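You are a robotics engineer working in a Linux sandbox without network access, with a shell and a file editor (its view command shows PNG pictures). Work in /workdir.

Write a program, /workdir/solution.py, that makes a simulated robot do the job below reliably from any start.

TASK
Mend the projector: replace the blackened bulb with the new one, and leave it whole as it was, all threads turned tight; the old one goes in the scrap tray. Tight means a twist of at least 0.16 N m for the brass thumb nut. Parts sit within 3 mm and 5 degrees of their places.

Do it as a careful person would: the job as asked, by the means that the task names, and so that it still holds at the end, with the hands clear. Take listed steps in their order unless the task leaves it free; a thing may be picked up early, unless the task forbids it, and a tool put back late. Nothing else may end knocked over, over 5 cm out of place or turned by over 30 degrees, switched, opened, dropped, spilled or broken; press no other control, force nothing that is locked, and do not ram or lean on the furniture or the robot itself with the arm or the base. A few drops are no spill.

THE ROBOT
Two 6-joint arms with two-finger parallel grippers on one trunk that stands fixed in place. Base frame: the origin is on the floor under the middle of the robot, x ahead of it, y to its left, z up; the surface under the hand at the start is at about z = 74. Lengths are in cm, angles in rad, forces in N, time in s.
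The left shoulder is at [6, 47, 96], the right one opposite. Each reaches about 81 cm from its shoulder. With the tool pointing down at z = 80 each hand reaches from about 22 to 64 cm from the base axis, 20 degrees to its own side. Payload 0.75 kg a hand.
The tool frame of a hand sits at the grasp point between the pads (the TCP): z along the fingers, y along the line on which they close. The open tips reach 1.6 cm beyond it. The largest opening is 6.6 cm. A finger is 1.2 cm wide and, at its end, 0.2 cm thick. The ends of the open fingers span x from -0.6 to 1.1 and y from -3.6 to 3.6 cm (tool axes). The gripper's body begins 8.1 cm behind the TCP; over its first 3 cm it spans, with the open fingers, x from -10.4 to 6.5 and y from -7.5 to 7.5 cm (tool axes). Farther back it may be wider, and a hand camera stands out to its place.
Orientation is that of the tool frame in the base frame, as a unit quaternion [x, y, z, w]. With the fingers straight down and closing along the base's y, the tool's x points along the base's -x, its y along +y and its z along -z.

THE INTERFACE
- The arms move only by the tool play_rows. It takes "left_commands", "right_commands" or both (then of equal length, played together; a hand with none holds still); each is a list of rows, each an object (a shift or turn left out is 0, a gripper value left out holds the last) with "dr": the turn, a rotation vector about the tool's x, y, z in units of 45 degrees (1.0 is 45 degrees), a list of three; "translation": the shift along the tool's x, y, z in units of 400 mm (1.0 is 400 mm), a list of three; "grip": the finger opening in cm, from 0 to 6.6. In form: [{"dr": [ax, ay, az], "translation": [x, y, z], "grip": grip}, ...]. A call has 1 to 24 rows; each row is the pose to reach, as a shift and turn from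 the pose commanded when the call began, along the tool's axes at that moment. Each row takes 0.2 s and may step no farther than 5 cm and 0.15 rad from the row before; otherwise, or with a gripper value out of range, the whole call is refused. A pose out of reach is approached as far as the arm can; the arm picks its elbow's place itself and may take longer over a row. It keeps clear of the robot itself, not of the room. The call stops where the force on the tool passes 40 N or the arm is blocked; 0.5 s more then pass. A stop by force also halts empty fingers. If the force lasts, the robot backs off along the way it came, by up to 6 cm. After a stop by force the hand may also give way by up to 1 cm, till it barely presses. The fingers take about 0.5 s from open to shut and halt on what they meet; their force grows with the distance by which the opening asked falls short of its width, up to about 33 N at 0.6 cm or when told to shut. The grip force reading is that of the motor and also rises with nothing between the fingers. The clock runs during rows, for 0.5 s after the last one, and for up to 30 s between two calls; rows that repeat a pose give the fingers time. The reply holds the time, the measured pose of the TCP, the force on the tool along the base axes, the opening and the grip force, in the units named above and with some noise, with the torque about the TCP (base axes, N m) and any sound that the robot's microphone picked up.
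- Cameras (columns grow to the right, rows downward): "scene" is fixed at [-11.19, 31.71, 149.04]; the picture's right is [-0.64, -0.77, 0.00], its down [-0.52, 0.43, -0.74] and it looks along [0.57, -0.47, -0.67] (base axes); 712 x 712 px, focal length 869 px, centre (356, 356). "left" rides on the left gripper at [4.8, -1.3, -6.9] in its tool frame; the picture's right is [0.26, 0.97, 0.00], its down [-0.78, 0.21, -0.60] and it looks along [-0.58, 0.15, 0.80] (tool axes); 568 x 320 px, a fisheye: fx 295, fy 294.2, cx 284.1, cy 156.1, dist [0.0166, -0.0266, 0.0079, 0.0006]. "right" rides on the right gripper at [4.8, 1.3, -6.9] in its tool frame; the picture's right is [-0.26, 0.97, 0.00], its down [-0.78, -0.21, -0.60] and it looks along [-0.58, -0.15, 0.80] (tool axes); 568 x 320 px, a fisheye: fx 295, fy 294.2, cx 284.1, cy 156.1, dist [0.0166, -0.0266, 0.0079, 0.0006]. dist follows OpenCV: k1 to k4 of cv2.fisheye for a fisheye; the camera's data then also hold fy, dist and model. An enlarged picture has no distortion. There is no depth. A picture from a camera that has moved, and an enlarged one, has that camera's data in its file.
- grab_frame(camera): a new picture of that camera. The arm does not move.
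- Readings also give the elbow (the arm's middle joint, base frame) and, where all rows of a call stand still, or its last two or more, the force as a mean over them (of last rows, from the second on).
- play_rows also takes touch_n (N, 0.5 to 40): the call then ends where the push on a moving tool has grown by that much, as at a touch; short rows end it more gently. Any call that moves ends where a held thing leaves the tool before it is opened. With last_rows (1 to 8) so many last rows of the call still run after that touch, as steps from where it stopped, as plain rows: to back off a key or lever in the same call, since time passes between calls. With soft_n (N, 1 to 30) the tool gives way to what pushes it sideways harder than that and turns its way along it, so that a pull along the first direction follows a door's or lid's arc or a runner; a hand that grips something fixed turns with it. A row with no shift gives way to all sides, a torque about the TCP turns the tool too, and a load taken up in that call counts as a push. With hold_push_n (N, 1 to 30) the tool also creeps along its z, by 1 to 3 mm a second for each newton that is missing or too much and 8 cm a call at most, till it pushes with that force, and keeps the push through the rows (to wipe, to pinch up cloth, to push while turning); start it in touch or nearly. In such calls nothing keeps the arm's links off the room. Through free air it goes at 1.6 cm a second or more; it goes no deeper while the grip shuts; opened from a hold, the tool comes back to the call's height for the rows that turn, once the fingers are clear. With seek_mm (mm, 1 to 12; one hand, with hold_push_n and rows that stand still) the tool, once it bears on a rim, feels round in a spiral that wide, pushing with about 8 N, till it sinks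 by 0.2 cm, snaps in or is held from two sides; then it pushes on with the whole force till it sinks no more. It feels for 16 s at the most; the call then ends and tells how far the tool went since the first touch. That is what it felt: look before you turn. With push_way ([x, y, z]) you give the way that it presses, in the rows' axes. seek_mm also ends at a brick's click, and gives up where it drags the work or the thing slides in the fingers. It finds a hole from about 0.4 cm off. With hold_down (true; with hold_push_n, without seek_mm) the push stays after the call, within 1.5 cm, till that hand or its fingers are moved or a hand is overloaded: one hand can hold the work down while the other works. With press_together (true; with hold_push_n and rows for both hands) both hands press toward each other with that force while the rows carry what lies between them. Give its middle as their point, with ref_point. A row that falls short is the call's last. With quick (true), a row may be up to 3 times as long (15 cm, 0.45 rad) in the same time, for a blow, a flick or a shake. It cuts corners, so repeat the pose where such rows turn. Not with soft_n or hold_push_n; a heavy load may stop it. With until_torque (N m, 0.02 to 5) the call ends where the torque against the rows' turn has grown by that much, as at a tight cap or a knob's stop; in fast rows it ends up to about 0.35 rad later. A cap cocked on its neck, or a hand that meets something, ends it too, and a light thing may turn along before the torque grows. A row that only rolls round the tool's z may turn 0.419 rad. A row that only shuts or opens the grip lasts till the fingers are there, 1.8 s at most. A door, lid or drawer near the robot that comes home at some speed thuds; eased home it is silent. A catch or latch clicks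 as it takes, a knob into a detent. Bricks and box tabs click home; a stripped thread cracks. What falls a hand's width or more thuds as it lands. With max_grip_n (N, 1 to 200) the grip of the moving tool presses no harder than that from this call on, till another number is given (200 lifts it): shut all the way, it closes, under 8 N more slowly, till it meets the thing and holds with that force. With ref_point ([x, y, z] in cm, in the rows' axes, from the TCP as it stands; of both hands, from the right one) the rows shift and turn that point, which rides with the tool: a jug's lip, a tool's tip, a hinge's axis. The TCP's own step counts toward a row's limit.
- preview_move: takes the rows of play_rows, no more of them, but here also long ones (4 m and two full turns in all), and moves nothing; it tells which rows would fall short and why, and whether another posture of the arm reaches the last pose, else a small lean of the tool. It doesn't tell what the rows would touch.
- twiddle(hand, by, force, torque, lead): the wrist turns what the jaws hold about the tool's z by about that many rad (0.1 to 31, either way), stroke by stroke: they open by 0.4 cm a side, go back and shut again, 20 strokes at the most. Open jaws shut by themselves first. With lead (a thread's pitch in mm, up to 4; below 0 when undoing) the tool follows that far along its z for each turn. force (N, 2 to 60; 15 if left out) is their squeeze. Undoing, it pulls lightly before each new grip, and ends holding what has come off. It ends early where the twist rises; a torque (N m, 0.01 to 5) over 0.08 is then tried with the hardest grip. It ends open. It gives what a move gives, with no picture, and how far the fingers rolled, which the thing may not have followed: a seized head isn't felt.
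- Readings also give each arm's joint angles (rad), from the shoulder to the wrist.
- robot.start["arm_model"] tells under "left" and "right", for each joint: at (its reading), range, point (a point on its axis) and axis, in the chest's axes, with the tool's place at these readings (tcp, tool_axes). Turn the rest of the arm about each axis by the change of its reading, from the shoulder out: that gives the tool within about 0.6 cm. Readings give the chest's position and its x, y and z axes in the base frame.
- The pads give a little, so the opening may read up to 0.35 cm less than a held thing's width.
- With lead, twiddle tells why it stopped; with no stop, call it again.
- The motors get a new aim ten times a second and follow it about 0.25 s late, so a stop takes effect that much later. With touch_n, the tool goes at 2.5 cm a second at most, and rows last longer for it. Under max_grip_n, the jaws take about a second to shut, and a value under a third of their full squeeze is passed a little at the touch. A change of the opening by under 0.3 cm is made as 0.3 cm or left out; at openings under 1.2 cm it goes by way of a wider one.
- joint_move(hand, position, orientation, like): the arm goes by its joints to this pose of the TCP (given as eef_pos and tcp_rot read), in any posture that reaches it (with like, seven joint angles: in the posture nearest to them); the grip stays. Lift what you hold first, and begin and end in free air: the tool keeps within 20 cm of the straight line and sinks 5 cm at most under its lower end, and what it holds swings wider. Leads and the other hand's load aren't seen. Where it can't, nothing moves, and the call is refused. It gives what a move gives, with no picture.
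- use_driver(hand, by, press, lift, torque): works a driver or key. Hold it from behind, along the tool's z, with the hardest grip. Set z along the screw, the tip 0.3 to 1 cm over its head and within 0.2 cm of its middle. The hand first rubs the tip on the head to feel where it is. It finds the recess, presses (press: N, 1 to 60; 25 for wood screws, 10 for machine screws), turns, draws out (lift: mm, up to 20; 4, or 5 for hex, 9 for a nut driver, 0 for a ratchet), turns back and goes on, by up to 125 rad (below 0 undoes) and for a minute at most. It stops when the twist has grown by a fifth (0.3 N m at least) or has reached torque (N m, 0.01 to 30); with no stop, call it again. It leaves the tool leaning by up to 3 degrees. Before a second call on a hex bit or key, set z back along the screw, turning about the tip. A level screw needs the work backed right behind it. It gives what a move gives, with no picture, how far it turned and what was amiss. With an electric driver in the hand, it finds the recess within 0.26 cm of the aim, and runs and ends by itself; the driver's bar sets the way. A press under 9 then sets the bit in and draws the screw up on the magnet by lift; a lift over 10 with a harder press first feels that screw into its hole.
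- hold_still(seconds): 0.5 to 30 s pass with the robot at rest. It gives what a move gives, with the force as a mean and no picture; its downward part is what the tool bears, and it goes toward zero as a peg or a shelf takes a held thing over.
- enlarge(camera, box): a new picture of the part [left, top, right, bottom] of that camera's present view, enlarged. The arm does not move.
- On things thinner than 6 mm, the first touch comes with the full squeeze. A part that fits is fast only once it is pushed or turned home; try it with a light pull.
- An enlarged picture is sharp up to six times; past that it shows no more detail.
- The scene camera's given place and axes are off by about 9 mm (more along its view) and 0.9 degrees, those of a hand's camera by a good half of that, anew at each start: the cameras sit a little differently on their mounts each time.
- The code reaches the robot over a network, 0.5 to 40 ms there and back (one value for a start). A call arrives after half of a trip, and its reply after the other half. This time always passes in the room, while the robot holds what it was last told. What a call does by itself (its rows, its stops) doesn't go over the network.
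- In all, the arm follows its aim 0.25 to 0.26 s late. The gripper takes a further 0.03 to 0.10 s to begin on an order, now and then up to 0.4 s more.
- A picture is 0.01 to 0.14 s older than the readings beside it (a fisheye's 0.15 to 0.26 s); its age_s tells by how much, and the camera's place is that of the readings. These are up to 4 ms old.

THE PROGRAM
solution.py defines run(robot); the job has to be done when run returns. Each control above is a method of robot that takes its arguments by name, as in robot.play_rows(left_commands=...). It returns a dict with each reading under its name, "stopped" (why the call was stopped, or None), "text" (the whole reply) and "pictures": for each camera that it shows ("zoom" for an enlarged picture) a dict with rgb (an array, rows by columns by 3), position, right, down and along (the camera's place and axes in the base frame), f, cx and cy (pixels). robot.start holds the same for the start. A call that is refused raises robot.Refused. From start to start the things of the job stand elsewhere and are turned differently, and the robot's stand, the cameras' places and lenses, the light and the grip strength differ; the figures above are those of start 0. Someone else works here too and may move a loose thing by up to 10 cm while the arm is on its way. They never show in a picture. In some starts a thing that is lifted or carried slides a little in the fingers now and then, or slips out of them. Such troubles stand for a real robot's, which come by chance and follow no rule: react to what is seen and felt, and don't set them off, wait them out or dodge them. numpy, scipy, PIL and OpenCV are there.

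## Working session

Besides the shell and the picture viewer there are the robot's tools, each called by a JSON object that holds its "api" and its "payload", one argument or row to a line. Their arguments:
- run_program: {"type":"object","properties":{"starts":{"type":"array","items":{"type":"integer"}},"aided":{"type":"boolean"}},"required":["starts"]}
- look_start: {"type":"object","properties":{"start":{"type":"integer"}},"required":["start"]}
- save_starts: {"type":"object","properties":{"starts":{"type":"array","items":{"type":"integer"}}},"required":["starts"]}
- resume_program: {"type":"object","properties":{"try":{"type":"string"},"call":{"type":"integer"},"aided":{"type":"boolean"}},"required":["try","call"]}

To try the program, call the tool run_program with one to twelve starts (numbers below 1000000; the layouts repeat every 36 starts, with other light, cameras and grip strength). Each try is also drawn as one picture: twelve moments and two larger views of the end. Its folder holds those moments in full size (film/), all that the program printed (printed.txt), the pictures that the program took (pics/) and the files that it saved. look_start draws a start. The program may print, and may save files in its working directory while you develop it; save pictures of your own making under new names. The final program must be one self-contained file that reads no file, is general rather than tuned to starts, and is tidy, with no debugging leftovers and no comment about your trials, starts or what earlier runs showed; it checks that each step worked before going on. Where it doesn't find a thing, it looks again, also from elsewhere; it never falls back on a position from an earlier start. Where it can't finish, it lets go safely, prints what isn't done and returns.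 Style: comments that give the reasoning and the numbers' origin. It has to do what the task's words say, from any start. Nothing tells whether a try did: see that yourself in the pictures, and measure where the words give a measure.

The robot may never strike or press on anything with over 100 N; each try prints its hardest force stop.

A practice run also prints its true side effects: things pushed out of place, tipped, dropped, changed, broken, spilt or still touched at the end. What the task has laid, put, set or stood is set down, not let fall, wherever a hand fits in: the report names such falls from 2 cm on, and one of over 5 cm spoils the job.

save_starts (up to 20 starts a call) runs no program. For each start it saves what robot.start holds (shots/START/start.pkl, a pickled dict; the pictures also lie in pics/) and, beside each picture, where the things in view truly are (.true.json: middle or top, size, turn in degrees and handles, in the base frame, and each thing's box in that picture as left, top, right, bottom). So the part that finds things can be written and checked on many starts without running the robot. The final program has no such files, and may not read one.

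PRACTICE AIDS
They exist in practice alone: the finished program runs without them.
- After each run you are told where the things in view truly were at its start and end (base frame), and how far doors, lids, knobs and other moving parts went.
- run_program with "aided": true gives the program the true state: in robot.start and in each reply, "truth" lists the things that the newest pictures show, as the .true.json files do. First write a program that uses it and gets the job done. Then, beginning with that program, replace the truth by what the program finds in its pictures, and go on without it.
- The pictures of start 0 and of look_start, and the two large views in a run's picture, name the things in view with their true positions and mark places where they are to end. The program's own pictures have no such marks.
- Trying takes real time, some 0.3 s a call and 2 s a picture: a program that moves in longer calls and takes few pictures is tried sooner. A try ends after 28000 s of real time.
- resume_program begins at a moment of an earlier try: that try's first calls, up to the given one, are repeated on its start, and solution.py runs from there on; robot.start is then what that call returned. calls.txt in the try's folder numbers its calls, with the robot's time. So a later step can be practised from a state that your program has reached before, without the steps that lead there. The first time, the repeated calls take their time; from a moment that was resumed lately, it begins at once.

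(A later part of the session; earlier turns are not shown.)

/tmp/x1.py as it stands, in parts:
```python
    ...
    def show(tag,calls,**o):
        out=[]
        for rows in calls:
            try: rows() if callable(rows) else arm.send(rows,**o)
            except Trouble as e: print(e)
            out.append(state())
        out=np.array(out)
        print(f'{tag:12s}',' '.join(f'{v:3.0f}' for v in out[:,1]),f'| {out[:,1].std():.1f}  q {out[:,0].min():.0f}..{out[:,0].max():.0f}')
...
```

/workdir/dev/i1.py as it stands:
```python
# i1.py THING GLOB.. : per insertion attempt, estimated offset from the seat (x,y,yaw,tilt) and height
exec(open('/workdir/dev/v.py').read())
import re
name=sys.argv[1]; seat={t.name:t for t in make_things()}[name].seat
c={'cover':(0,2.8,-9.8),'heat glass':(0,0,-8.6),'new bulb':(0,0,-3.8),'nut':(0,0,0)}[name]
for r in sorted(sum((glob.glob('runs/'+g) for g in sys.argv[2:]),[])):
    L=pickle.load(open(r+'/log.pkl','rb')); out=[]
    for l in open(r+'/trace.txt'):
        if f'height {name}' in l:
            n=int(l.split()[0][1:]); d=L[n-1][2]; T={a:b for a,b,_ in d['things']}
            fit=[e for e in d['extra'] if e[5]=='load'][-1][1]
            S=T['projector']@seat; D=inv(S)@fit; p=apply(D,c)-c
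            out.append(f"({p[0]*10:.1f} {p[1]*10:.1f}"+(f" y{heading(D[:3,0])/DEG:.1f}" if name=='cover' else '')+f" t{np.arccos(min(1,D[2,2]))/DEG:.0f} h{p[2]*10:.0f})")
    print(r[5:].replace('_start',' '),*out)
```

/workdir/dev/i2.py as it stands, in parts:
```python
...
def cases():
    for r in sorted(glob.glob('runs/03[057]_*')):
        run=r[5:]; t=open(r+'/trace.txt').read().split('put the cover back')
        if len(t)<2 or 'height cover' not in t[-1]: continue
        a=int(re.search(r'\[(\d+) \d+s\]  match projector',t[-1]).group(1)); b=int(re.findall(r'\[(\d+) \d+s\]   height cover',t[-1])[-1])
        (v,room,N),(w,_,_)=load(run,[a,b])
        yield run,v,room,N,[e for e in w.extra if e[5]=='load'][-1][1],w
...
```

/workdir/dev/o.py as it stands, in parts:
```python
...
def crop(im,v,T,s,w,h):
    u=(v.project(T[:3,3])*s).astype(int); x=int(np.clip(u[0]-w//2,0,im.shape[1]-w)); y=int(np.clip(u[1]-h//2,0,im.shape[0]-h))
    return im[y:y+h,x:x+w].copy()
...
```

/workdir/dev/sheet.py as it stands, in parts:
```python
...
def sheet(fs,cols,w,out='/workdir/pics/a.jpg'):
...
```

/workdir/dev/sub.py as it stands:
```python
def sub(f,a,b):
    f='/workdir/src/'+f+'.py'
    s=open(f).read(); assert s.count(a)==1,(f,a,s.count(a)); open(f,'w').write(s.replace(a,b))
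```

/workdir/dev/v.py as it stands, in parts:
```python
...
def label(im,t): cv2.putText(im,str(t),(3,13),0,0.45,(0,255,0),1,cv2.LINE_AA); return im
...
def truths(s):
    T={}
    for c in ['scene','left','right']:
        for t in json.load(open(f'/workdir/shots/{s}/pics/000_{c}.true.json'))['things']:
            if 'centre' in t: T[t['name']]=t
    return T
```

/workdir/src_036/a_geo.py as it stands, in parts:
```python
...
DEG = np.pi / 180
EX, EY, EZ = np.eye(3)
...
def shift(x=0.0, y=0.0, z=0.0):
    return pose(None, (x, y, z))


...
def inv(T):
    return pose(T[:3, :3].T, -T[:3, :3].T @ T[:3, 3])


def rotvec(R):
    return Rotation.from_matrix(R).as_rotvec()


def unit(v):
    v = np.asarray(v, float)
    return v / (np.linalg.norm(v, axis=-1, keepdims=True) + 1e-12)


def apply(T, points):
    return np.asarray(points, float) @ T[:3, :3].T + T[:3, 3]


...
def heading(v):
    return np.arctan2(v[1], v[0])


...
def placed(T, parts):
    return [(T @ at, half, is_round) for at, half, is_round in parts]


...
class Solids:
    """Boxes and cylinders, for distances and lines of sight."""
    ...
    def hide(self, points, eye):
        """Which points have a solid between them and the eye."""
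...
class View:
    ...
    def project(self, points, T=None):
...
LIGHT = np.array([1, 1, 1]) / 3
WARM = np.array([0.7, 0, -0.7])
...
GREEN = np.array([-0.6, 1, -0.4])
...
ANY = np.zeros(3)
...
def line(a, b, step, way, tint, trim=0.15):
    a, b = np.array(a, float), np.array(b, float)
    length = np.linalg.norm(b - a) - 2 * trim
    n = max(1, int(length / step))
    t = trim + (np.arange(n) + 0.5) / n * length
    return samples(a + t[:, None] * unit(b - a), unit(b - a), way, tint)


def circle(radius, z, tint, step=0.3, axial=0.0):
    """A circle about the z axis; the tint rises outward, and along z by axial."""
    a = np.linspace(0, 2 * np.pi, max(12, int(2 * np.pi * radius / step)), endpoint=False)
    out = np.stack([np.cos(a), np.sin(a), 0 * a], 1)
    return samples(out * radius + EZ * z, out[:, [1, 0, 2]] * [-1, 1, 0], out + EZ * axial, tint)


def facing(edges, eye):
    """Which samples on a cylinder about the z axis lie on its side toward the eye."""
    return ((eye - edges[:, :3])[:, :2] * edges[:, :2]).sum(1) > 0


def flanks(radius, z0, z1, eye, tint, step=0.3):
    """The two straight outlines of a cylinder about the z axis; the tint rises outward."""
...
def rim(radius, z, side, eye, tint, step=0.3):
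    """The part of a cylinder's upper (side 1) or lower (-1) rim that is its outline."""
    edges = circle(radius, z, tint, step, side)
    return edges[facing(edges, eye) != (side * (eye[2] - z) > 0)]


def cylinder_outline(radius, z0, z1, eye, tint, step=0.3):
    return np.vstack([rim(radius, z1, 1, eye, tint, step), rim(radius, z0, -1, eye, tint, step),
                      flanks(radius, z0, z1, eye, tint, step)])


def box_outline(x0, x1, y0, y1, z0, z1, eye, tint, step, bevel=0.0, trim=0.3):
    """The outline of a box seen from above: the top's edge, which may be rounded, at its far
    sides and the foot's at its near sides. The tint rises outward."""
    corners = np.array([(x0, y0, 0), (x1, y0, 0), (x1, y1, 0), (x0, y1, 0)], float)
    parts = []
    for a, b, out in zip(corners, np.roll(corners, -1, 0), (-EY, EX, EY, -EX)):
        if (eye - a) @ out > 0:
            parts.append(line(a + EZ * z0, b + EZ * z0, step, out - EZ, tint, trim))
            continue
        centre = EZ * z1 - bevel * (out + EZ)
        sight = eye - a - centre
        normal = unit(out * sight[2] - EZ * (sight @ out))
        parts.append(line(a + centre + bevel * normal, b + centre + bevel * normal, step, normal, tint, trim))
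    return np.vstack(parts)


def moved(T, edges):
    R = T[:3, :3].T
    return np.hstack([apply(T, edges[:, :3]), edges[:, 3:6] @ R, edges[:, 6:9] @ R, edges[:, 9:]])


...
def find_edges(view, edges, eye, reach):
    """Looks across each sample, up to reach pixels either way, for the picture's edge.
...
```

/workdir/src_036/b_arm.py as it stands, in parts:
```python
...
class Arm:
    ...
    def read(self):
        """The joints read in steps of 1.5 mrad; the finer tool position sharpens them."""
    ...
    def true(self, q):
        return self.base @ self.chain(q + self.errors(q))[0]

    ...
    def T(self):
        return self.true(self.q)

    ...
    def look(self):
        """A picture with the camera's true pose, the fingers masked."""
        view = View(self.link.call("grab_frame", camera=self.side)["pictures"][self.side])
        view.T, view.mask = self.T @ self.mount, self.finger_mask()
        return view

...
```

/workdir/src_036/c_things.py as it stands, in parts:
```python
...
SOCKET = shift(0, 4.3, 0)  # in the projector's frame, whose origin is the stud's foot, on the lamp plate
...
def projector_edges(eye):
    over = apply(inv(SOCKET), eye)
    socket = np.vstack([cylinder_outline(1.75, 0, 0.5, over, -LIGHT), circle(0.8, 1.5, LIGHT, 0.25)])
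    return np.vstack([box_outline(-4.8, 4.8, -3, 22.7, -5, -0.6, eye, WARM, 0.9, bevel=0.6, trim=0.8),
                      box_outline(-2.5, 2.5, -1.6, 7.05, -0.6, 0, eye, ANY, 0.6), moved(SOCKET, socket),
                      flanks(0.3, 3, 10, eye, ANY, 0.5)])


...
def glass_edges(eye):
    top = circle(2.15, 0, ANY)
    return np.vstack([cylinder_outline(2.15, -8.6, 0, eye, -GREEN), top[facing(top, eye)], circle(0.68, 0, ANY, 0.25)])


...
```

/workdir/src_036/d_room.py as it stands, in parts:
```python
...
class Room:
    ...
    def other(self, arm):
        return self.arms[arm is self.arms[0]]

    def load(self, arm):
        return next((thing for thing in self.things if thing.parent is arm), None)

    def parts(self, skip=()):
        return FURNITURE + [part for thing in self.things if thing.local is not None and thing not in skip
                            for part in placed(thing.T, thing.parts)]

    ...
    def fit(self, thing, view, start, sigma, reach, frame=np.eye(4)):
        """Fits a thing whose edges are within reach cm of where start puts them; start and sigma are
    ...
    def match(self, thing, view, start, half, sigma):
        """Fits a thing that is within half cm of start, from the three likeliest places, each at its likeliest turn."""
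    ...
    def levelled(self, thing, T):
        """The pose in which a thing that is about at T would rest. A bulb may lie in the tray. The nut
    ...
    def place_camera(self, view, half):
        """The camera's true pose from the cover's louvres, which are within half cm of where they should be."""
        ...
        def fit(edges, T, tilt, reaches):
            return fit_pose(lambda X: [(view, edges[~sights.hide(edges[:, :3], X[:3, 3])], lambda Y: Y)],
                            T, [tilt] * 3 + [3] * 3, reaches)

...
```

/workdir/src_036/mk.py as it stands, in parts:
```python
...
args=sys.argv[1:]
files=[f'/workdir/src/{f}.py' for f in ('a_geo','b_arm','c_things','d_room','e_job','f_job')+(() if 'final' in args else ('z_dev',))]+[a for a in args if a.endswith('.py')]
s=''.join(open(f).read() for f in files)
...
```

```bash
cd /workdir; cat > dev/i4.py <<'E'
exec(open('/workdir/dev/i2.py').read())
V=[]
for r in sorted(glob.glob('runs/035_*')):
    calls=[int(x) for x in re.findall(r'\[(\d+) \d+s\] camera [\d.]+s \(',open(r+'/trace.txt').read())]
    for v,room,N in load(r[5:],calls[2:6]+calls[8:]):
        f=room.place_camera(v,3)
        if f: v.T=f.T; v.raw=None; V.append(v)
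print(len(V))
S=Solids(room.parts())
def model(p,eye): return box_outline(-p[0],p[0],p[1],22.7,p[4],p[2],eye,WARM,0.6,bevel=p[3],trim=0.9)
p=np.array([4.8,-3,-0.6,0.6,-5.0])
for reach in (5,3,2):
    F=[]
    for v in V:
        E=model(p,v.T[:3,3]); k=~S.hide(E[:,:3]+0.15*unit(E[:,6:9]),v.T[:3,3])&(E[:,1]<20); m,n,ok,seen=find_edges(v,E,v.T,reach); F.append((v,E,k&ok,m,n))
    rows=[]
    for v,E,k,m,n in F:
        eye=v.T[:3,3]
        for out,name in((EX,'+x'),(-EX,'-x'),(-EY,'-y')):
            j=k&(np.abs(E[:,3:6]@out)<.1)&(E[:,6:9]@out>0.01)
            if j.sum()<4: continue
            P=E[j,:3]; N_=unit(np.cross(E[j,3:6],eye-P)); N_*=np.sign((N_*E[j,6:9]).sum(1,keepdims=True))
            px=((v.project(P+0.1*N_)-v.project(P))*n[j]).sum(1)*10; d=((m[j]-v.project(P))*n[j]).sum(1)/px
            s=eye-P[0]; rows.append((name,np.degrees(np.arctan2(s@out,s[2])),np.median(d)))
    break
for name in('+x','-x','-y'):
    for a in range(-45,40,7):
        d=[r[2] for r in rows if r[0]==name and a<=r[1]<a+7]
        if len(d)>1: print(name,a,len(d),f'{np.median(d):.2f} {np.std(d):.2f}',end=' | ')
    print()
E
OMP_NUM_THREADS=1 python3 dev/i4.py; python3 -c "
import json
for t in json.load(open('/workdir/shots/0/pics/000_scene.true.json'))['things']: print(t['name'],t.get('centre'),t.get('size'))"
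```

```text
96
+x -10 25 -0.26 0.93 | 
-x -10 4 0.19 0.35 | -x -3 13 -0.56 0.65 | 

louvred cover [36.7, 7.9, 84.3] [9.6, 5.8, 9.8]
new bulb [32.1, -2.3, 76.3] [2.5, 2.5, 7.6]
brass thumb nut [36.7, 5.1, 89.9] [2.6, 2.6, 1.5]
scrap tray None [6.6, 10.6]
projector [36.7, 14.9, 82.6] [25.8, 13.0, 15.2]
scrap tray [36.7, -12.8, 76.1] [7.5, 11.5, 2.2]
short lap board [36.7, 13.5, 75.4] [62.0, 19.0, 2.8]
projector leaflet [69.8, 3.4, 87.3] [42.0, 19.3, 26.5]
```

```bash
cd /workdir; sed -i 's/^def model(p,eye): return .*/def model(p,eye): return moved(shift(0,0,80),box_outline(-p[0],p[0],p[1],22.7,p[4],p[2],eye-80*EZ,WARM,0.6,bevel=p[3],trim=0.9))/; s/^print(len(V))/pickle.dump(V,open("\/tmp\/V.pkl","wb")) if 0 else None/' dev/i4.py; OMP_NUM_THREADS=1 python3 dev/i4.py
```

```text
+x -45 2 0.09 0.05 | +x -10 4 0.13 0.14 | +x -3 12 0.07 0.08 | +x 4 4 0.11 0.05 | 
-x -24 4 0.21 0.08 | -x -10 6 0.11 0.06 | -x -3 17 0.05 0.11 | -x 4 14 -0.27 0.22 | -x 11 6 -0.05 0.04 | -x 18 3 -0.11 0.33 | -x 25 3 -0.23 0.35 | 
-y -31 2 0.17 0.05 | -y -24 5 0.12 0.06 | -y -17 3 0.08 0.02 | -y -10 13 0.23 0.14 | -y -3 3 0.04 0.03 | -y 4 6 -0.02 0.13 | -y 11 2 0.10 0.02 | -y 18 2 0.35 0.03 | 
```

```bash
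cd /workdir; cat > dev/i5.py <<'E'
exec(open('/workdir/dev/i2.py').read())
B=[]
for r in sorted(glob.glob('runs/035_*')):
    t=open(r+'/trace.txt').read(); calls=[]
    for part in t.split('=====')[1:]:
        if re.match(r' (6|8|9|10|11) ',part): calls+=[int(x) for x in re.findall(r'\[(\d+) \d+s\]  match projector OK',part)][:1]
    for v,room,N in load(r[5:],calls):
        v.P=[e for e in v.extra if e[0]=='projector'][0][1]; v.room=room; room.glass.edges=lambda eye:np.zeros((0,12))
        room.link.call=None; o=room.other(v.arm); v.arm.look=lambda v=v:v; room.look(v.arm); B.append(v)
print(len(B))
def edges_with(p):
    def f(eye):
        over = apply(inv(SOCKET), eye)
        socket = np.vstack([cylinder_outline(p['fr'], 0, p['fz'], over, -LIGHT), circle(p['br'], p['bz'], LIGHT, 0.25)])
        return np.vstack([box_outline(-p['w'], p['w'], p['y0'], 22.7, p['foot'], -0.6, eye, WARM, 0.9, bevel=p['b'], trim=0.8),
                      box_outline(-p['pw'], p['pw'], p['py0'], p['py1'], p['pf'], 0, eye, ANY, 0.6), moved(SOCKET, socket), flanks(p['sr'], 3, 10, eye, ANY, 0.5)])
    return f
p=dict(w=4.88,y0=-3.1,foot=-5,b=0.35,pw=2.5,py0=-1.6,py1=7.05,pf=-0.6,sr=0.3,fr=1.75,fz=.5,br=.8,bz=1.5)
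def refit(p):
    s=[]
    for v in B:
        P=v.room.projector; P.edges=edges_with(p); f=v.room.fit(P,v,v.room.levelled(P,v.P),P.spread,0.25); v.P=f.T; s.append(f.share)
        v.S=Solids(v.room.parts())
    return np.mean(s)
def score(p):
    tot=n_=0
    for v in B:
        eye=v.T[:3,3]; E=moved(v.P,edges_with(p)(apply(inv(v.P),eye))); E=E[~v.S.hide(E[:,:3],eye)]
        m,n,ok,seen=find_edges(v,E,v.T,2.5); r=((v.project(E[:,:3])-m)*n).sum(1); tot+=(ok*np.exp(-r**2/2/0.7**2)).sum(); n_+=seen.sum()
    return tot/n_
print('old',refit(dict(p,w=4.8,y0=-3,b=.6)))
for it in range(3):
    print('share',refit(p))
    for k in p:
        st={'foot':.25,'b':.08,'pf':.1,'fz':.06,'bz':.06,'sr':.02,'br':.02,'fr':.02}.get(k,0.04)
        p[k]=round(max((p[k]+st*i for i in range(-3,4)),key=lambda x:score(dict(p,**{k:x}))),3)
    print(p,score(p))
print('share',refit(p))
E
time OMP_NUM_THREADS=1 python3 dev/i5.py
```

```text
57
old 0.7155859734033109
share 0.818887885072845
{'w': 4.88, 'y0': -2.98, 'foot': -5.75, 'b': 0.43, 'pw': 2.54, 'py0': -1.6, 'py1': 7.05, 'pf': -0.6, 'sr': 0.28, 'fr': 1.75, 'fz': 0.5, 'br': 0.78, 'bz': 1.5} 0.7039908754737249
share 0.8565271243289628
{'w': 4.88, 'y0': -2.98, 'foot': -6.5, 'b': 0.43, 'pw': 2.54, 'py0': -1.6, 'py1': 7.05, 'pf': -0.6, 'sr': 0.28, 'fr': 1.75, 'fz': 0.5, 'br': 0.78, 'bz': 1.38} 0.7316351293130472
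share 0.86072220821769
{'w': 4.88, 'y0': -2.98, 'foot': -7.25, 'b': 0.43, 'pw': 2.54, 'py0': -1.6, 'py1': 7.05, 'pf': -0.6, 'sr': 0.28, 'fr': 1.75, 'fz': 0.5, 'br': 0.78, 'bz': 1.38} 0.7325828041482106
share 0.8597359757899665
real	1m40.267s
user	1m17.878s
sys	0m22.348s
```

```bash
cd /workdir; python3 - <<'E'
exec(open('dev/sub.py').read())
sub('a_geo','''    """The outline of a box seen from above: the top's edge, which may be rounded, at its far
    sides and the foot's at its near sides. The tint rises outward."""''','''    """The outline of a box seen from above: the top's edge at its far sides and the foot's at
    its near sides. The edges may be rounded. The tint rises outward."""''')
sub('a_geo','''        if (eye - a) @ out > 0:
            parts.append(line(a + EZ * z0, b + EZ * z0, step, out - EZ, tint, trim))
            continue
        centre = EZ * z1 - bevel * (out + EZ)
''','''        centre = EZ * (z0 + bevel if (eye - a) @ out > 0 else z1 - bevel) - bevel * out
''')
E
sed -i "s/^p=dict(w=4.88,y0=-3.1,foot=-5,b=0.35,pw=2.5,/p=dict(w=4.88,y0=-3.1,foot=-4.9,b=0.45,pw=2.54,/; s/'foot':.25/'foot':.04/" dev/i5.py; OMP_NUM_THREADS=1 python3 dev/i5.py | tail -3; grep -h "match heat glass OK" runs/035_*/trace.txt | grep TRUE | head -3 | cut -c1-200;  grep -h "match heat glass OK" runs/035_*/trace.txt | head -8 | cut -c1-120
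```

```text
share 0.8430272274657838
{'w': 4.88, 'y0': -2.98, 'foot': -4.74, 'b': 0.45, 'pw': 2.54, 'py0': -1.6, 'py1': 7.05, 'pf': -0.6, 'sr': 0.28, 'fr': 1.75, 'fz': 0.5, 'br': 0.78, 'bz': 1.38} 0.7272108536284999
share 0.8431510864862245
[230 475s]  match heat glass OK 131 135 0.68 d [ 0.02 -0.04 -0.22] [0.09 0.22 0.26] TRUE [-5.6 29.8 79.3] y-60 t0 err [-0.13 -0.02 -0.22]
[408 801s]  match heat glass OK 110 123 0.66 d [-0.    0.04 -0.18] [0.08 0.08 0.05] TRUE [-5.6 29.8 79.3] y-60 t0 err [-0.12  0.01 -0.18]
[411 804s]  match heat glass OK 120 134 0.63 d [ 0.01  0.   -0.2 ] [ 0.18  0.05 -0.37] TRUE [-5.6 29.8 79.3] y-60 t0 err [-0.11  0.02 -0.2 ]
[230 475s]  match heat glass OK 131 135 0.68 d [ 0.02 -0.04 -0.22] [0.09 0.22 0.26] TRUE [-5.6 29.8 79.3] y-60 t0 err [-
[408 801s]  match heat glass OK 110 123 0.66 d [-0.    0.04 -0.18] [0.08 0.08 0.05] TRUE [-5.6 29.8 79.3] y-60 t0 err [-
[411 804s]  match heat glass OK 120 134 0.63 d [ 0.01  0.   -0.2 ] [ 0.18  0.05 -0.37] TRUE [-5.6 29.8 79.3] y-60 t0 err
[222 467s]  match heat glass OK 118 123 0.69 d [-0.05 -0.02 -0.14] [0.01 0.05 0.02] TRUE [-6.2 30.  79.3] y-62 t0 err [ 
[408 834s]  match heat glass OK 116 121 0.69 d [-0.01 -0.01 -0.12] [-0.02  0.1   0.01] TRUE [-6.2 30.  79.3] y-62 t0 err
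[411 837s]  match heat glass OK 133 134 0.63 d [ 0.05  0.01 -0.1 ] [-0.03 -0.08 -0.  ] TRUE [-6.2 30.  79.3] y-62 t0 err
[237 486s]  match heat glass OK 124 128 0.65 d [ 0.01 -0.03 -0.2 ] [-0.05  0.12 -0.04] TRUE [-5.5 30.  79.3] y-30 t0 err
[437 834s]  match heat glass OK 118 123 0.67 d [ 0.06 -0.01 -0.22] [ 0.1   0.02 -0.24] TRUE [-5.5 30.  79.3] y-30 t0 err
```

```bash
cd /workdir; cat > dev/i6.py <<'E'
exec(open('/workdir/dev/i2.py').read())
B=[]
for r in sorted(glob.glob('runs/03[05]_*')):
    t=open(r+'/trace.txt').read(); o=np.array(truths(int(r[-3:])%36)['brass thumb nut']['centre'])*[1,1,0]
    calls=[int(x) for x in re.findall(r'\[(\d+) \d+s\]  (?:match|load) heat glass OK.*TRUE',t)]
    for v,room,N in load(r[5:],calls[:9:2]):
        e=[e for e in v.extra if e[0]=='heat glass'][0]; v.P=e[1]; v.tag=e[5]; v.room=room; v.raw=None
        tr=[t for t in v.truth if 'glass' in t['name'] and 'centre' in t][0]; v.c_=np.array(tr['centre'])-o; B.append(v)
print(len(B),tr['size'])
def edges_with(p):
    def f(eye):
        top = circle(p['rt'], 0, ANY)
        return np.vstack([rim(p['rt'],0,1,eye,-GREEN),rim(p['rf'],-8.6,-1,eye,-GREEN),flanks(p['r'], -8.6, 0, eye, -GREEN), top[facing(top, eye)], circle(p['rh'], 0, ANY, 0.25)])
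    return f
def refit(p,fix):
    s=[]
    for v in B:
        P=v.room.glass; P.edges=edges_with(p); T=shift(0,0,v.c_[2]+4.3+0.03-v.P[2,3])@v.P
        f=v.room.fit(P,v,T,P.spread*[2,2,1,1,1,0.1 if fix else 2],0.15); v.P=f.T; s.append([f.share,*(apply(f.T,-4.3*EZ)-v.c_)@v.arm.T[:3,:3],v.tag=='load'])
        v.S=Solids(v.room.parts([P])+placed(f.T,P.parts))
    s=np.array(s); return s[s[:,4]==0].mean(0)[:4],s[s[:,4]==1].mean(0)[:4]
def score(p):
    tot=n_=0
    for v in B:
        eye=v.T[:3,3]; E=moved(v.P,edges_with(p)(apply(inv(v.P),eye))); E=E[~v.S.hide(E[:,:3],eye)]
        m,n,ok,seen=find_edges(v,E,v.T,2.5); r=((v.project(E[:,:3])-m)*n).sum(1); tot+=(ok*np.exp(-r**2/2/0.6**2)).sum(); n_+=seen.sum()
    return tot/n_
p=dict(r=2.15,rt=2.15,rf=2.15,rh=.68)
print('free',refit(p,0))
for it in range(2):
    print('fixed',refit(p,1))
    for k in p: p[k]=round(max((p[k]+0.012*i for i in range(-3,4)),key=lambda x:score(dict(p,**{k:x}))),3)
    print(p,score(p))
print('free',refit(p,0))
E
time OMP_NUM_THREADS=1 python3 dev/i6.py
```

```text
101 [4.3, 4.3, 8.6]
free (array([ 0.96,  0.07, -0.05,  0.16]), array([0.95, 0.04, 0.02, 0.05]))
fixed (array([ 0.82,  0.09, -0.06, -0.04]), array([ 0.87,  0.07,  0.01, -0.03]))
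{'r': 2.15, 'rt': 2.138, 'rf': 2.138, 'rh': 0.668} 0.5580698274959025
fixed (array([ 0.86,  0.1 , -0.06, -0.04]), array([ 0.88,  0.07,  0.01, -0.04]))
{'r': 2.138, 'rt': 2.126, 'rf': 2.138, 'rh': 0.668} 0.5939865707662378
free (array([ 0.96,  0.09, -0.05,  0.07]), array([0.95, 0.07, 0.01, 0.01]))
real	0m35.223s
user	0m28.012s
sys	0m7.160s
```

```bash
cd /workdir; python3 - <<'E'
exec(open('dev/sub.py').read())
sub('c_things','''circle(0.8, 1.5, LIGHT, 0.25)])
    return np.vstack([box_outline(-4.8, 4.8, -3, 22.7, -5, -0.6, eye, WARM, 0.9, bevel=0.6, trim=0.8),
                      box_outline(-2.5, 2.5, -1.6, 7.05, -0.6, 0, eye, ANY, 0.6), moved(SOCKET, socket),
                      flanks(0.3, 3, 10, eye, ANY, 0.5)])''','''circle(0.78, 1.38, LIGHT, 0.25)])
    return np.vstack([box_outline(-4.88, 4.88, -3, 22.7, -4.75, -0.6, eye, WARM, 0.7, bevel=0.45, trim=0.8),
                      box_outline(-2.54, 2.54, -1.6, 7.05, -0.6, 0, eye, ANY, 0.6), moved(SOCKET, socket),
                      flanks(0.28, 3, 10, eye, ANY, 0.5)])''')
sub('c_things','''    top = circle(2.15, 0, ANY)
    return np.vstack([cylinder_outline(2.15, -8.6, 0, eye, -GREEN), top[facing(top, eye)], circle(0.68, 0, ANY, 0.25)])''','''    top = circle(2.13, 0, ANY)
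    return np.vstack([cylinder_outline(2.13, -8.6, 0, eye, -GREEN), top[facing(top, eye)], circle(0.67, 0, ANY, 0.25)])''')
E
cat > dev/i3.py <<'E'
exec(open('/workdir/dev/i2.py').read())
C_=list(cases())
for own in (0,1):
  R=[];ims=[]
  for run,v,room,N,C,w in C_:
    P=room.projector; room.glass.edges=glass_edges
    if not hasattr(v,'f0'): v.f0=room.match(P,v,room.levelled(P,P.T),1.5,P.spread)
    f=v.f0
    if own: room.glass.edges=lambda eye:np.zeros((0,12)); f=room.fit(P,v,room.levelled(P,v.f0.T),P.spread,0.25)
    o=np.array(truths(int(run[9:])%36)['brass thumb nut']['centre'])*[1,1,0]
    tp=[t for t in v.truth if t['name']=='projector' and 'centre' in t][0]; tc=[t for t in w.truth if 'cover' in t['name'] and 'centre' in t][0]
    D=inv(f.T@room.cover.seat)@C; p=(apply(D,(0,2.8,-9.8))-(0,2.8,-9.8))*10
    R.append([*p,heading(D[:3,0])/DEG,*10*(apply(f.T,(0,9.8,2.6))-tp['centre']+o),heading(f.T[:3,0])/DEG-tp['yaw']-90,*10*(apply(C,(0,2.8,-4.9))-tc['centre']+o),f.share,f.good,f.sure,*rotvec(f.T[:3,:3])[:2]/DEG])
    if own and run[9:] in('188','186','193','215'): ims.append(show(room,v,P,f.T,run,2.5)[:600,450:800])
  R=np.array(R,float); print(R.mean(0)); print(R.std(0))
sheet(ims,4)
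E
OMP_NUM_THREADS=1 python3 dev/i3.py
```

```text
[  1.01  -0.43   0.57   0.03  -0.31   0.84  -0.47  -0.04   0.43   0.77   0.39   0.86 184.59   1.    -0.24   0.05]
[0.73 0.83 0.45 0.3  0.84 0.62 0.53 0.34 0.45 0.73 0.37 0.04 8.08 0.   0.15 0.13]
[ 1.17 -0.43 -0.95  0.05 -0.47  0.68  1.42 -0.06  0.43  0.77  0.39  0.89 67.73  1.    0.06  0.01]
[0.72 1.04 0.39 0.27 0.62 1.13 0.31 0.32 0.45 0.73 0.37 0.04 4.29 0.   0.02 0.09]
```

View /workdir/pics/a.jpg

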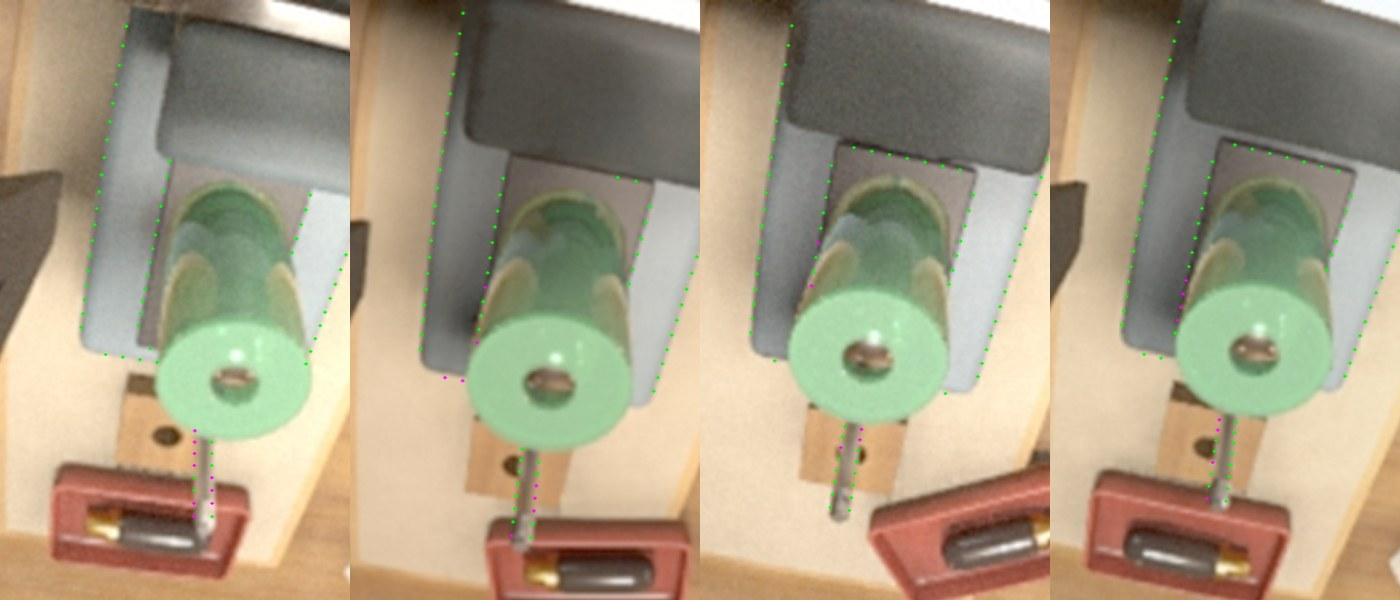

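```bash
cd /workdir; python3 - <<'E'
exec(open('dev/sub.py').read())
sub('c_things','box_outline(-4.88, 4.88, -3, 22.7, -4.75, -0.6, eye, WARM, 0.7, bevel=0.45, trim=0.8)','box_outline(-4.9, 4.9, -3, 22.7, -4.75, -0.6, eye, WARM, 0.7, bevel=0.4, trim=0.8)')
E
OMP_NUM_THREADS=1 python3 dev/i3.py; OMP_NUM_THREADS=1 python3 dev/i1.py 'new bulb' '030_*' '035_*' | sed 's/ t/ /g; s/0\././g'; OMP_NUM_THREADS=1 python3 dev/i1.py 'heat glass' '035_*' | sed 's/ t/ /g; s/0\././g'
```

```text
[  1.1   -0.39   0.56   0.12  -0.26   0.82  -0.48  -0.13   0.43   0.77   0.39   0.87 186.82   1.    -0.25   0.1 ]
[0.74 0.75 0.51 0.28 0.7  0.53 0.52 0.28 0.45 0.73 0.37 0.03 7.27 0.   0.12 0.16]
[ 1.2  -0.12 -0.35  0.14 -0.38  0.38  0.79 -0.15  0.43  0.77  0.39  0.89 68.64  1.    0.04  0.03]
[0.73 1.09 0.36 0.29 0.59 1.03 0.29 0.32 0.45 0.73 0.37 0.03 4.13 0.   0.02 0.09]
030 112 (1.1 1.2 0 h3)
030 116 (.9 3.5 2 h4)
030 118 (1.3 1.0 1 h2)
030 119 (-.1 .2 0 h16) (-.1 .2 0 h16) (-2.4 .3 1 h4)
030 120 (2.5 -1.6 1 h17) (.5 -.5 0 h16) (-2.5 .4 0 h3)
030 121 (-3.4 -1.0 1 h17) (.5 -1.0 1 h4)
030 122 (1.4 -1.2 1 h17) (1.2 -.4 0 h17) (-2.2 .5 1 h5)
030 126 (.0 -.1 1 h16) (-2.0 1.1 3 h4)
030 127 (-.5 .5 0 h17) (-.6 .2 2 h10) (.5 -1.0 0 h-1)
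030 133 (.5 -.5 1 h3)
030 134
030 135 (-.4 -1.1 1 h17) (-.5 .4 0 h2)
035 180 (.7 1.3 0 h2)
035 183 (2.6 -1.5 1 h17) (.9 -.1 1 h3)
035 185 (.5 -1.0 1 h15) (-.3 -.7 0 h14) (-1.1 -.6 0 h3)
035 186 (-1.1 .3 1 h3)
035 188 (.8 2.1 1 h3)
035 190 (-1.5 -.5 1 h13) (-1.0 -.2 1 h13) (-1.8 -.7 0 h3)
035 193 (1.2 -.3 0 h3)
035 198 (-.1 .6 0 h1)
035 199 (.1 -.2 0 h13) (-.6 -.1 1 h3)
035 206
035 210 (.5 .1 1 h2)
035 215 (.2 -.4 0 h15) (-1.8 -.8 0 h4)
035 180 (1.8 -1.8 1 h6) (.4 1.0 3 h2)
035 183 (1.2 -1.7 1 h1)
035 185 (.7 1.3 1 h0)
035 186 (-.1 .8 1 h-1)
035 188 (1.3 -1.1 1 h6) (.2 .7 2 h2)
035 190 (.2 1.1 1 h0)
035 193 (1.8 -.4 1 h6) (-.2 1.3 2 h1)
035 198 (-.6 2.8 2 h1)
035 199 (-.3 1.2 1 h-0)
035 206
035 210 (1.6 -1.1 1 h6) (1.3 -.4 1 h6) (-.5 1.6 0 h0)
035 215 (1.2 1.6 0 h-1)
```

```bash
cd /workdir; cat > dev/i7.py <<'E'
exec(open('/workdir/dev/i2.py').read())
name=_a[1]; c={'heat glass':(0,0,-8.6),'new bulb':(0,0,-3.0),'nut':(0,0,0)}[name]; R=[]; ims=[]
for r in sorted(glob.glob('runs/03[057]_*')):
    t=open(r+'/trace.txt').read(); hs=list(re.finditer(r'\[(\d+) \d+s\]   height '+name,t))
    if not hs: continue
    b=int(hs[-1].group(1)); a=int(re.findall(r'\[(\d+) \d+s\]  match projector',t[:hs[-1].start()])[-1])
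    (v,room,N),(w,room2,_)=load(r[5:],[a,b]); P=room.projector; C=[e for e in w.extra if e[5]=='load'][-1][1]
    f=room.match(P,v,room.levelled(P,P.T),0.3 if name!='heat glass' else 1.5,P.spread)
    row=[*10*(apply(inv(room2.projector.T@N[name].seat)@C,c)-c),*10*(apply(inv(f.T@N[name].seat)@C,c)-c),[e[2]/e[3] for e in v.extra if e[0]=='projector'][0],f.share,f.sure]; R.append(row)
    if r[-3:] in _a[2:]: ims.append(show(room,v,P,f.T,r[5:],1.2))
    if 'v' in _a: print(r[-3:],np.round(np.array(row,float)[[0,1,3,4]],1),end='; ')
R=np.array(R,float); print(); print(R.mean(0)); print(R.std(0))
if ims: sheet(ims,2)
E
OMP_NUM_THREADS=1 python3 dev/i7.py 'new bulb' v 119 122; OMP_NUM_THREADS=1 python3 dev/i7.py 'heat glass'; OMP_NUM_THREADS=1 python3 dev/i7.py nut
```

```text
112 [1.1 1.3 1.5 0.9]; 116 [ 0.9  3.2 -0.4  2.8]; 118 [1.2 1.  2.1 1.2]; 119 [-2.2  0.3 -0.4 -0.3]; 120 [-2.4  0.4 -2.4  0.2]; 121 [ 0.6 -1.1  0.7 -0.1]; 122 [-2.2  0.5 -2.2  0.7]; 126 [-1.6  1.  -1.7  0.2]; 127 [ 0.4 -0.9  0.1 -0.8]; 133 [ 0.5 -0.6  0.5  0.3]; 135 [-0.4  0.4 -0.9  0.7]; 180 [0.6 1.3 0.9 1.2]; 183 [ 0.9 -0.1  0.1  0.3]; 185 [-1.1 -0.6 -0.9 -0.7]; 186 [-0.9  0.3 -0.8  0.3]; 188 [0.8 2.  0.9 2.1]; 190 [-1.9 -0.7 -1.8 -0.4]; 193 [ 1.2 -0.3  0.8  0.7]; 198 [-0.1  0.6  0.1  0.4]; 199 [-0.5 -0.1 -0.5 -0.1]; 210 [ 0.4  0.  -0.4  0.3]; 215 [-1.8 -0.8 -1.8 -0.7]; 
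[-0.3   0.33  2.96 -0.3   0.42  3.1   0.72  0.74  1.  ]
[1.23 1.01 1.15 1.19 0.84 1.16 0.1  0.07 0.  ]

[ 0.2   1.01 -0.04  0.41  0.91  0.67  0.81  0.91  1.  ]
[0.56 0.83 1.09 0.61 1.18 0.97 0.06 0.03 0.  ]

[ 0.64 -0.63  4.48  0.71 -0.68  4.47  0.93  0.95  1.  ]
[1.06 1.02 1.27 1.1  0.91 1.26 0.07 0.04 0.  ]
```

View /workdir/pics/a.jpg

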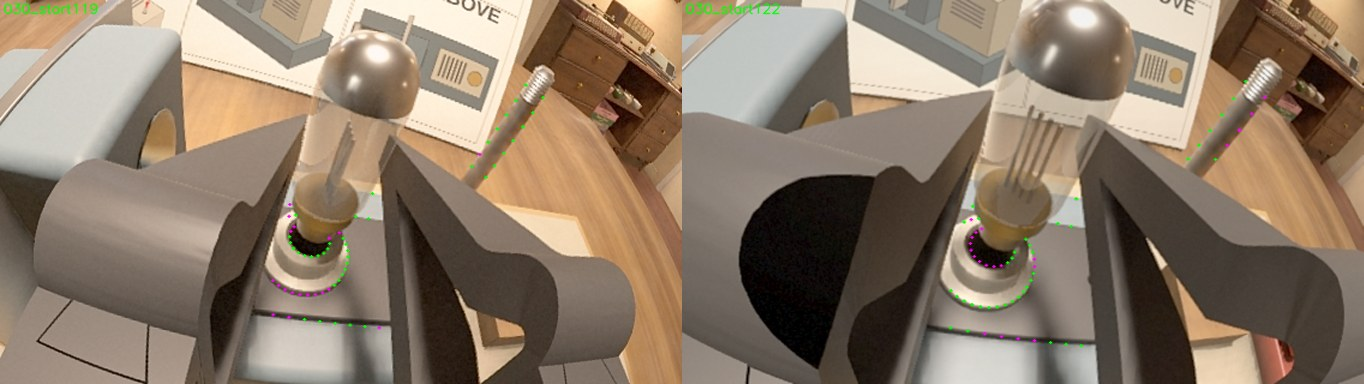

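```bash
cd /workdir; cat > dev/i8.py <<'E'
exec(open('/workdir/dev/i2.py').read())
def bulbcases():
  for r in sorted(glob.glob('runs/03[057]_*')):
    t=open(r+'/trace.txt').read(); hs=list(re.finditer(r'\[(\d+) \d+s\]   height new bulb',t))
    if not hs: continue
    b=int(hs[-1].group(1)); a=int(re.findall(r'\[(\d+) \d+s\]  match projector',t[:hs[-1].start()])[-1])
    (v,room,N),(w,room2,_)=load(r[5:],[a,b]); v.room=room; w.room=room2; v.o=np.array(truths(int(r[-3:])%36)['brass thumb nut']['centre'])*[1,1,0]
    yield r[-3:],v,w
if _a[0].endswith('i8.py'):
  ims=[]
  for n,v,w in bulbcases():
    room=v.room; P=room.projector; f=room.match(P,v,room.levelled(P,P.T),0.3,P.spread)
    Bv=[e for e in v.extra if e[5]=='load'][-1][1]
    tb=[t for t in v.truth if t['name']=='new bulb'][0]; tw=[t for t in w.truth if t['name']=='new bulb'][0]
    print(n,'bulb',np.round(10*(Bv[:3,3]-tb['centre']+v.o),1),'sock',np.round(10*(apply(f.T,(0,4.3,1.5))-(*tw['centre'][:2],81.5)+v.o),1),end='; ')
    if n in _a[1:]:
        im=show(room,v,P,f.T,n,4); ims.append(label(crop(im,v,f.T@shift(0,4.3,0.5),4,440,520),n))
  sheet(ims,3)
E
OMP_NUM_THREADS=1 python3 dev/i8.py 120 122 215 | sed -E 's/ +/ /g; s/\[ /[/g; s/([^0-9])0\./\1./g'
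```

```text
112 bulb [1.1 .3 3.4] sock [-.3 -.1 .2]; 116 bulb [-.4 1.5 3.2] sock [-. 1.3 .3]; 118 bulb [-.3 .5 2.2] sock [-1. -.2 -. ]; 119 bulb [.5 -.2 2.4] sock [.3 .3 .4]; 120 bulb [-.3 1.5 2.4] sock [2.7 1.4 -.2]; 121 bulb [-.1 -.2 2.2] sock [-1. .5 .1]; 122 bulb [1. -.4 2.7] sock [3.7 -.3 .1]; 126 bulb [.5 -. 2.1] sock [1. .6 -.2]; 127 bulb [-.6 -2.8 -.9] sock [-.8 -1.7 .1]; 133 bulb [154.8 -2.1 109.9] sock [153.2 .4 .1]; 135 bulb [-.2 .8 1.3] sock [.8 .8 .4]; 180 bulb [-. -.4 3. ] sock [-.8 -.6 .4]; 183 bulb [1.5 .7 2.8] sock [2.7 .8 .4]; 185 bulb [.4 .2 2.6] sock [2.3 1.1 .1]; 186 bulb [1. .1 2. ] sock [.8 -.7 .3]; 188 bulb [1.1 -2. 2. ] sock [.2 -2.8 -.3]; 190 bulb [-. 1.1 2.3] sock [2.5 1.6 -.1]; 193 bulb [.1 -.9 2.6] sock [-.9 -.4 -.2]; 198 bulb [-.5 -1.2 .5] sock [-.1 -1.7 -.5]; 199 bulb [-1. .5 1. ] sock [-1.2 .1 -.1]; 210 bulb [.5 1.9 .8] sock [1.1 1.1 .1]; 215 bulb [-.1 -1.4 1.6] sock [1.8 -1. -.1]; 
```

View /workdir/pics/a.jpg

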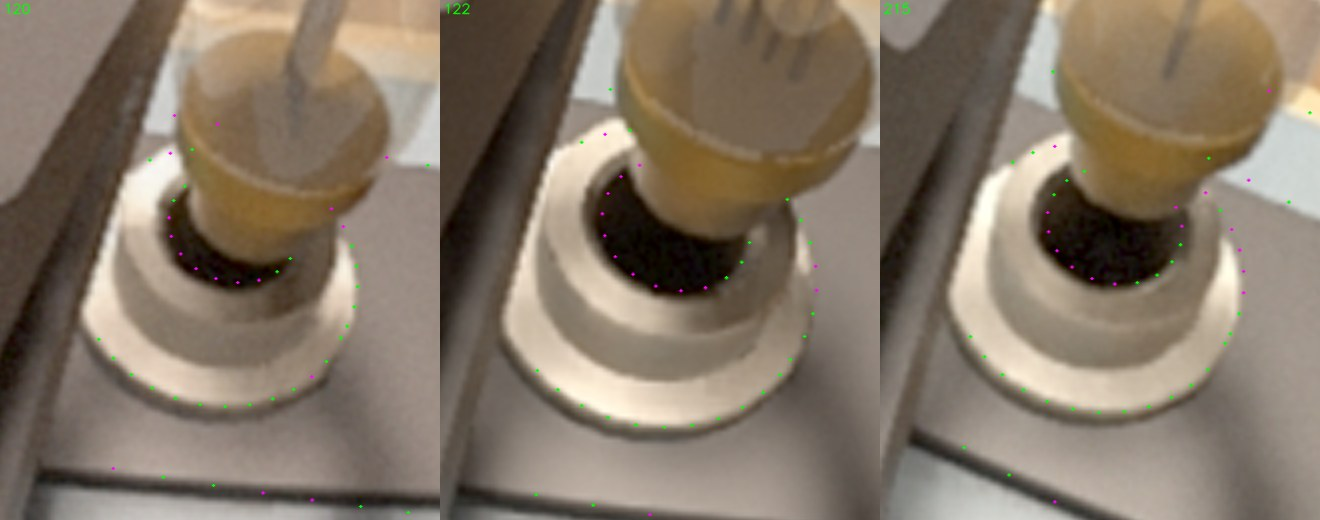

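```bash
cd /workdir; cat > dev/i9.py <<'E'
exec(open('/workdir/dev/i8.py').read())
B=[]
for n,v,w in bulbcases():
    if n=='133': continue
    v.C=[e for e in w.extra if e[5]=='load'][-1][1]; b=apply(v.C,-3*EZ); P=v.room.projector
    v.P0=v.room.levelled(P,P.T); v.P=shift(*(b-apply(v.P0,(0,4.3,0)))[:2])@v.P0; B.append(v)
nb=len(B)
for r in sorted(glob.glob('runs/035_*')):
    t=open(r+'/trace.txt').read(); calls=[]
    for part in t.split('=====')[1:]:
        if re.match(r' (6|8|10) ',part): calls+=[int(x) for x in re.findall(r'\[(\d+) \d+s\]  match projector OK',part)][:1]
    for v,room,N in load(r[5:],calls):
        v.P=[e for e in v.extra if e[0]=='projector'][0][1]; v.room=room; v.arm.look=lambda v=v:v; room.look(v.arm); B.append(v)
def edges_with(p):
    def f(eye):
        over = apply(inv(SOCKET), eye)
        mouth,bore=circle(p['cr'], p['cz'], LIGHT, 0.25),circle(p['br'], p['bz'], LIGHT, 0.25)
        socket = np.vstack([circle(p['fr'], p['fz'], -LIGHT), mouth[facing(mouth,over)], bore[~facing(bore,over)]])
        return np.vstack([box_outline(-4.9, 4.9, -3, 22.7, -4.75, -0.6, eye, WARM, 0.7, bevel=0.4, trim=0.8),
                      *(box_outline(-p['pw'], p['pw'], p['py0'], p['py1'], z, 0, eye, ANY, 0.9) for z in (p['pf'],0)), moved(SOCKET, socket), flanks(p['sr'], 3, 10, eye, ANY, 0.5)])
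    return f
p=dict(pw=2.54,py0=-1.6,py1=7.15,pf=-0.6,sr=0.29,fr=1.75,fz=.3,br=.8,bz=1.5,cr=.9,cz=1.6)
def refit(p):
    s=[]
    for v in B:
        P=v.room.projector; P.edges=edges_with(p); f=v.room.fit(P,v,v.room.levelled(P,v.P),P.spread,0.15); v.P=f.T; s.append(f.share)
        v.S=Solids(v.room.parts())
    R=[]
    for v in B[:nb]:
        P=v.room.projector; f=v.room.match(P,v,v.P0,0.3,P.spread); R.append([*10*(apply(inv(f.T@v.room.new.seat)@v.C,-3*EZ)+3*EZ),f.share,f.score])
    return np.mean(s).round(3),np.mean(R,0),np.std(R,0)
def score(p):
    tot=n_=0
    for v in B:
        eye=v.T[:3,3]; E=moved(v.P,edges_with(p)(apply(inv(v.P),eye))); E=E[~v.S.hide(E[:,:3],eye)]
        m,n,ok,seen=find_edges(v,E,v.T,2.5); r=((v.project(E[:,:3])-m)*n).sum(1); tot+=(ok*np.exp(-r**2/2/0.7**2)).sum(); n_+=seen.sum()
    return tot/n_
for it in range(3):
    print('share',*refit(p))
    for k in p:
        st={'pf':.05,'fz':.05,'bz':.05,'cz':.05,'sr':.01}.get(k,0.02)
        p[k]=round(max((p[k]+st*i for i in range(-3,4)),key=lambda x:score(dict(p,**{k:x}))),3)
    print(p,score(p).round(3))
print('share',*refit(p))
E
time OMP_NUM_THREADS=1 python3 dev/i9.py
```

```text
share 0.761 [0.26 0.46 2.9  0.75 0.69] [0.87 0.97 1.35 0.08 0.11]
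{'pw': 2.54, 'py0': -1.6, 'py1': 7.15, 'pf': -0.7, 'sr': 0.29, 'fr': 1.75, 'fz': 0.3, 'br': 0.78, 'bz': 1.6, 'cr': 0.88, 'cz': 1.55} 0.66
share 0.765 [0.35 0.34 2.89 0.74 0.7 ] [0.89 0.98 1.39 0.08 0.1 ]
{'pw': 2.54, 'py0': -1.58, 'py1': 7.15, 'pf': -0.7, 'sr': 0.29, 'fr': 1.75, 'fz': 0.3, 'br': 0.76, 'bz': 1.6, 'cr': 0.86, 'cz': 1.55} 0.665
share 0.777 [0.22 0.59 3.02 0.77 0.69] [0.86 1.09 1.37 0.06 0.11]
{'pw': 2.54, 'py0': -1.58, 'py1': 7.15, 'pf': -0.75, 'sr': 0.29, 'fr': 1.75, 'fz': 0.3, 'br': 0.76, 'bz': 1.6, 'cr': 0.86, 'cz': 1.55} 0.671
share 0.773 [0.23 0.6  2.96 0.76 0.69] [0.83 1.1  1.35 0.06 0.11]
real	1m57.422s
user	1m30.653s
sys	0m26.739s
```

```bash
cd /workdir; python3 - <<'E'
s=open('dev/i9.py').read()
s=s[:s.index('def edges_with')]+'''def edges_with(p):
    def f(eye):
        socket = np.vstack([circle(1.75, 0.3, -LIGHT), circle(0.82, 1.5, LIGHT, p['bs'])])
        return np.vstack([box_outline(-4.9, 4.9, -3, 22.7, -4.75, -0.6, eye, WARM, 0.7, bevel=0.4, trim=0.8),
                      *(box_outline(-2.54, 2.54, -1.6, 7.15, z, 0, eye, ANY, p['st']) for z in p['z']), moved(SOCKET, socket), flanks(0.29, 3, 10, eye, ANY, 0.5)])
    return f
'''+s[s.index('def refit'):s.index('def score')]+'''
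for p in (dict(z=(0,),st=.6,bs=.25),dict(z=(0,),st=.6,bs=.15),dict(z=(0,-.7),st=.9,bs=.15),dict(z=(-.7,),st=.6,bs=.15)): print(p,*refit(p))
'''
open('dev/i10.py','w').write(s)
E
OMP_NUM_THREADS=1 python3 dev/i10.py
```

```text
{'z': (0,), 'st': 0.6, 'bs': 0.25} 0.757 [0.3  0.62 2.87 0.74 0.7 ] [0.93 1.04 1.43 0.06 0.11]
{'z': (0,), 'st': 0.6, 'bs': 0.15} 0.769 [0.33 0.61 2.96 0.74 0.71] [0.9  1.12 1.3  0.07 0.13]
{'z': (0, -0.7), 'st': 0.9, 'bs': 0.15} 0.779 [0.25 0.51 3.04 0.74 0.72] [0.82 1.05 1.36 0.06 0.12]
{'z': (-0.7,), 'st': 0.6, 'bs': 0.15} 0.785 [0.23 0.57 2.95 0.75 0.71] [0.76 1.14 1.33 0.07 0.12]
```

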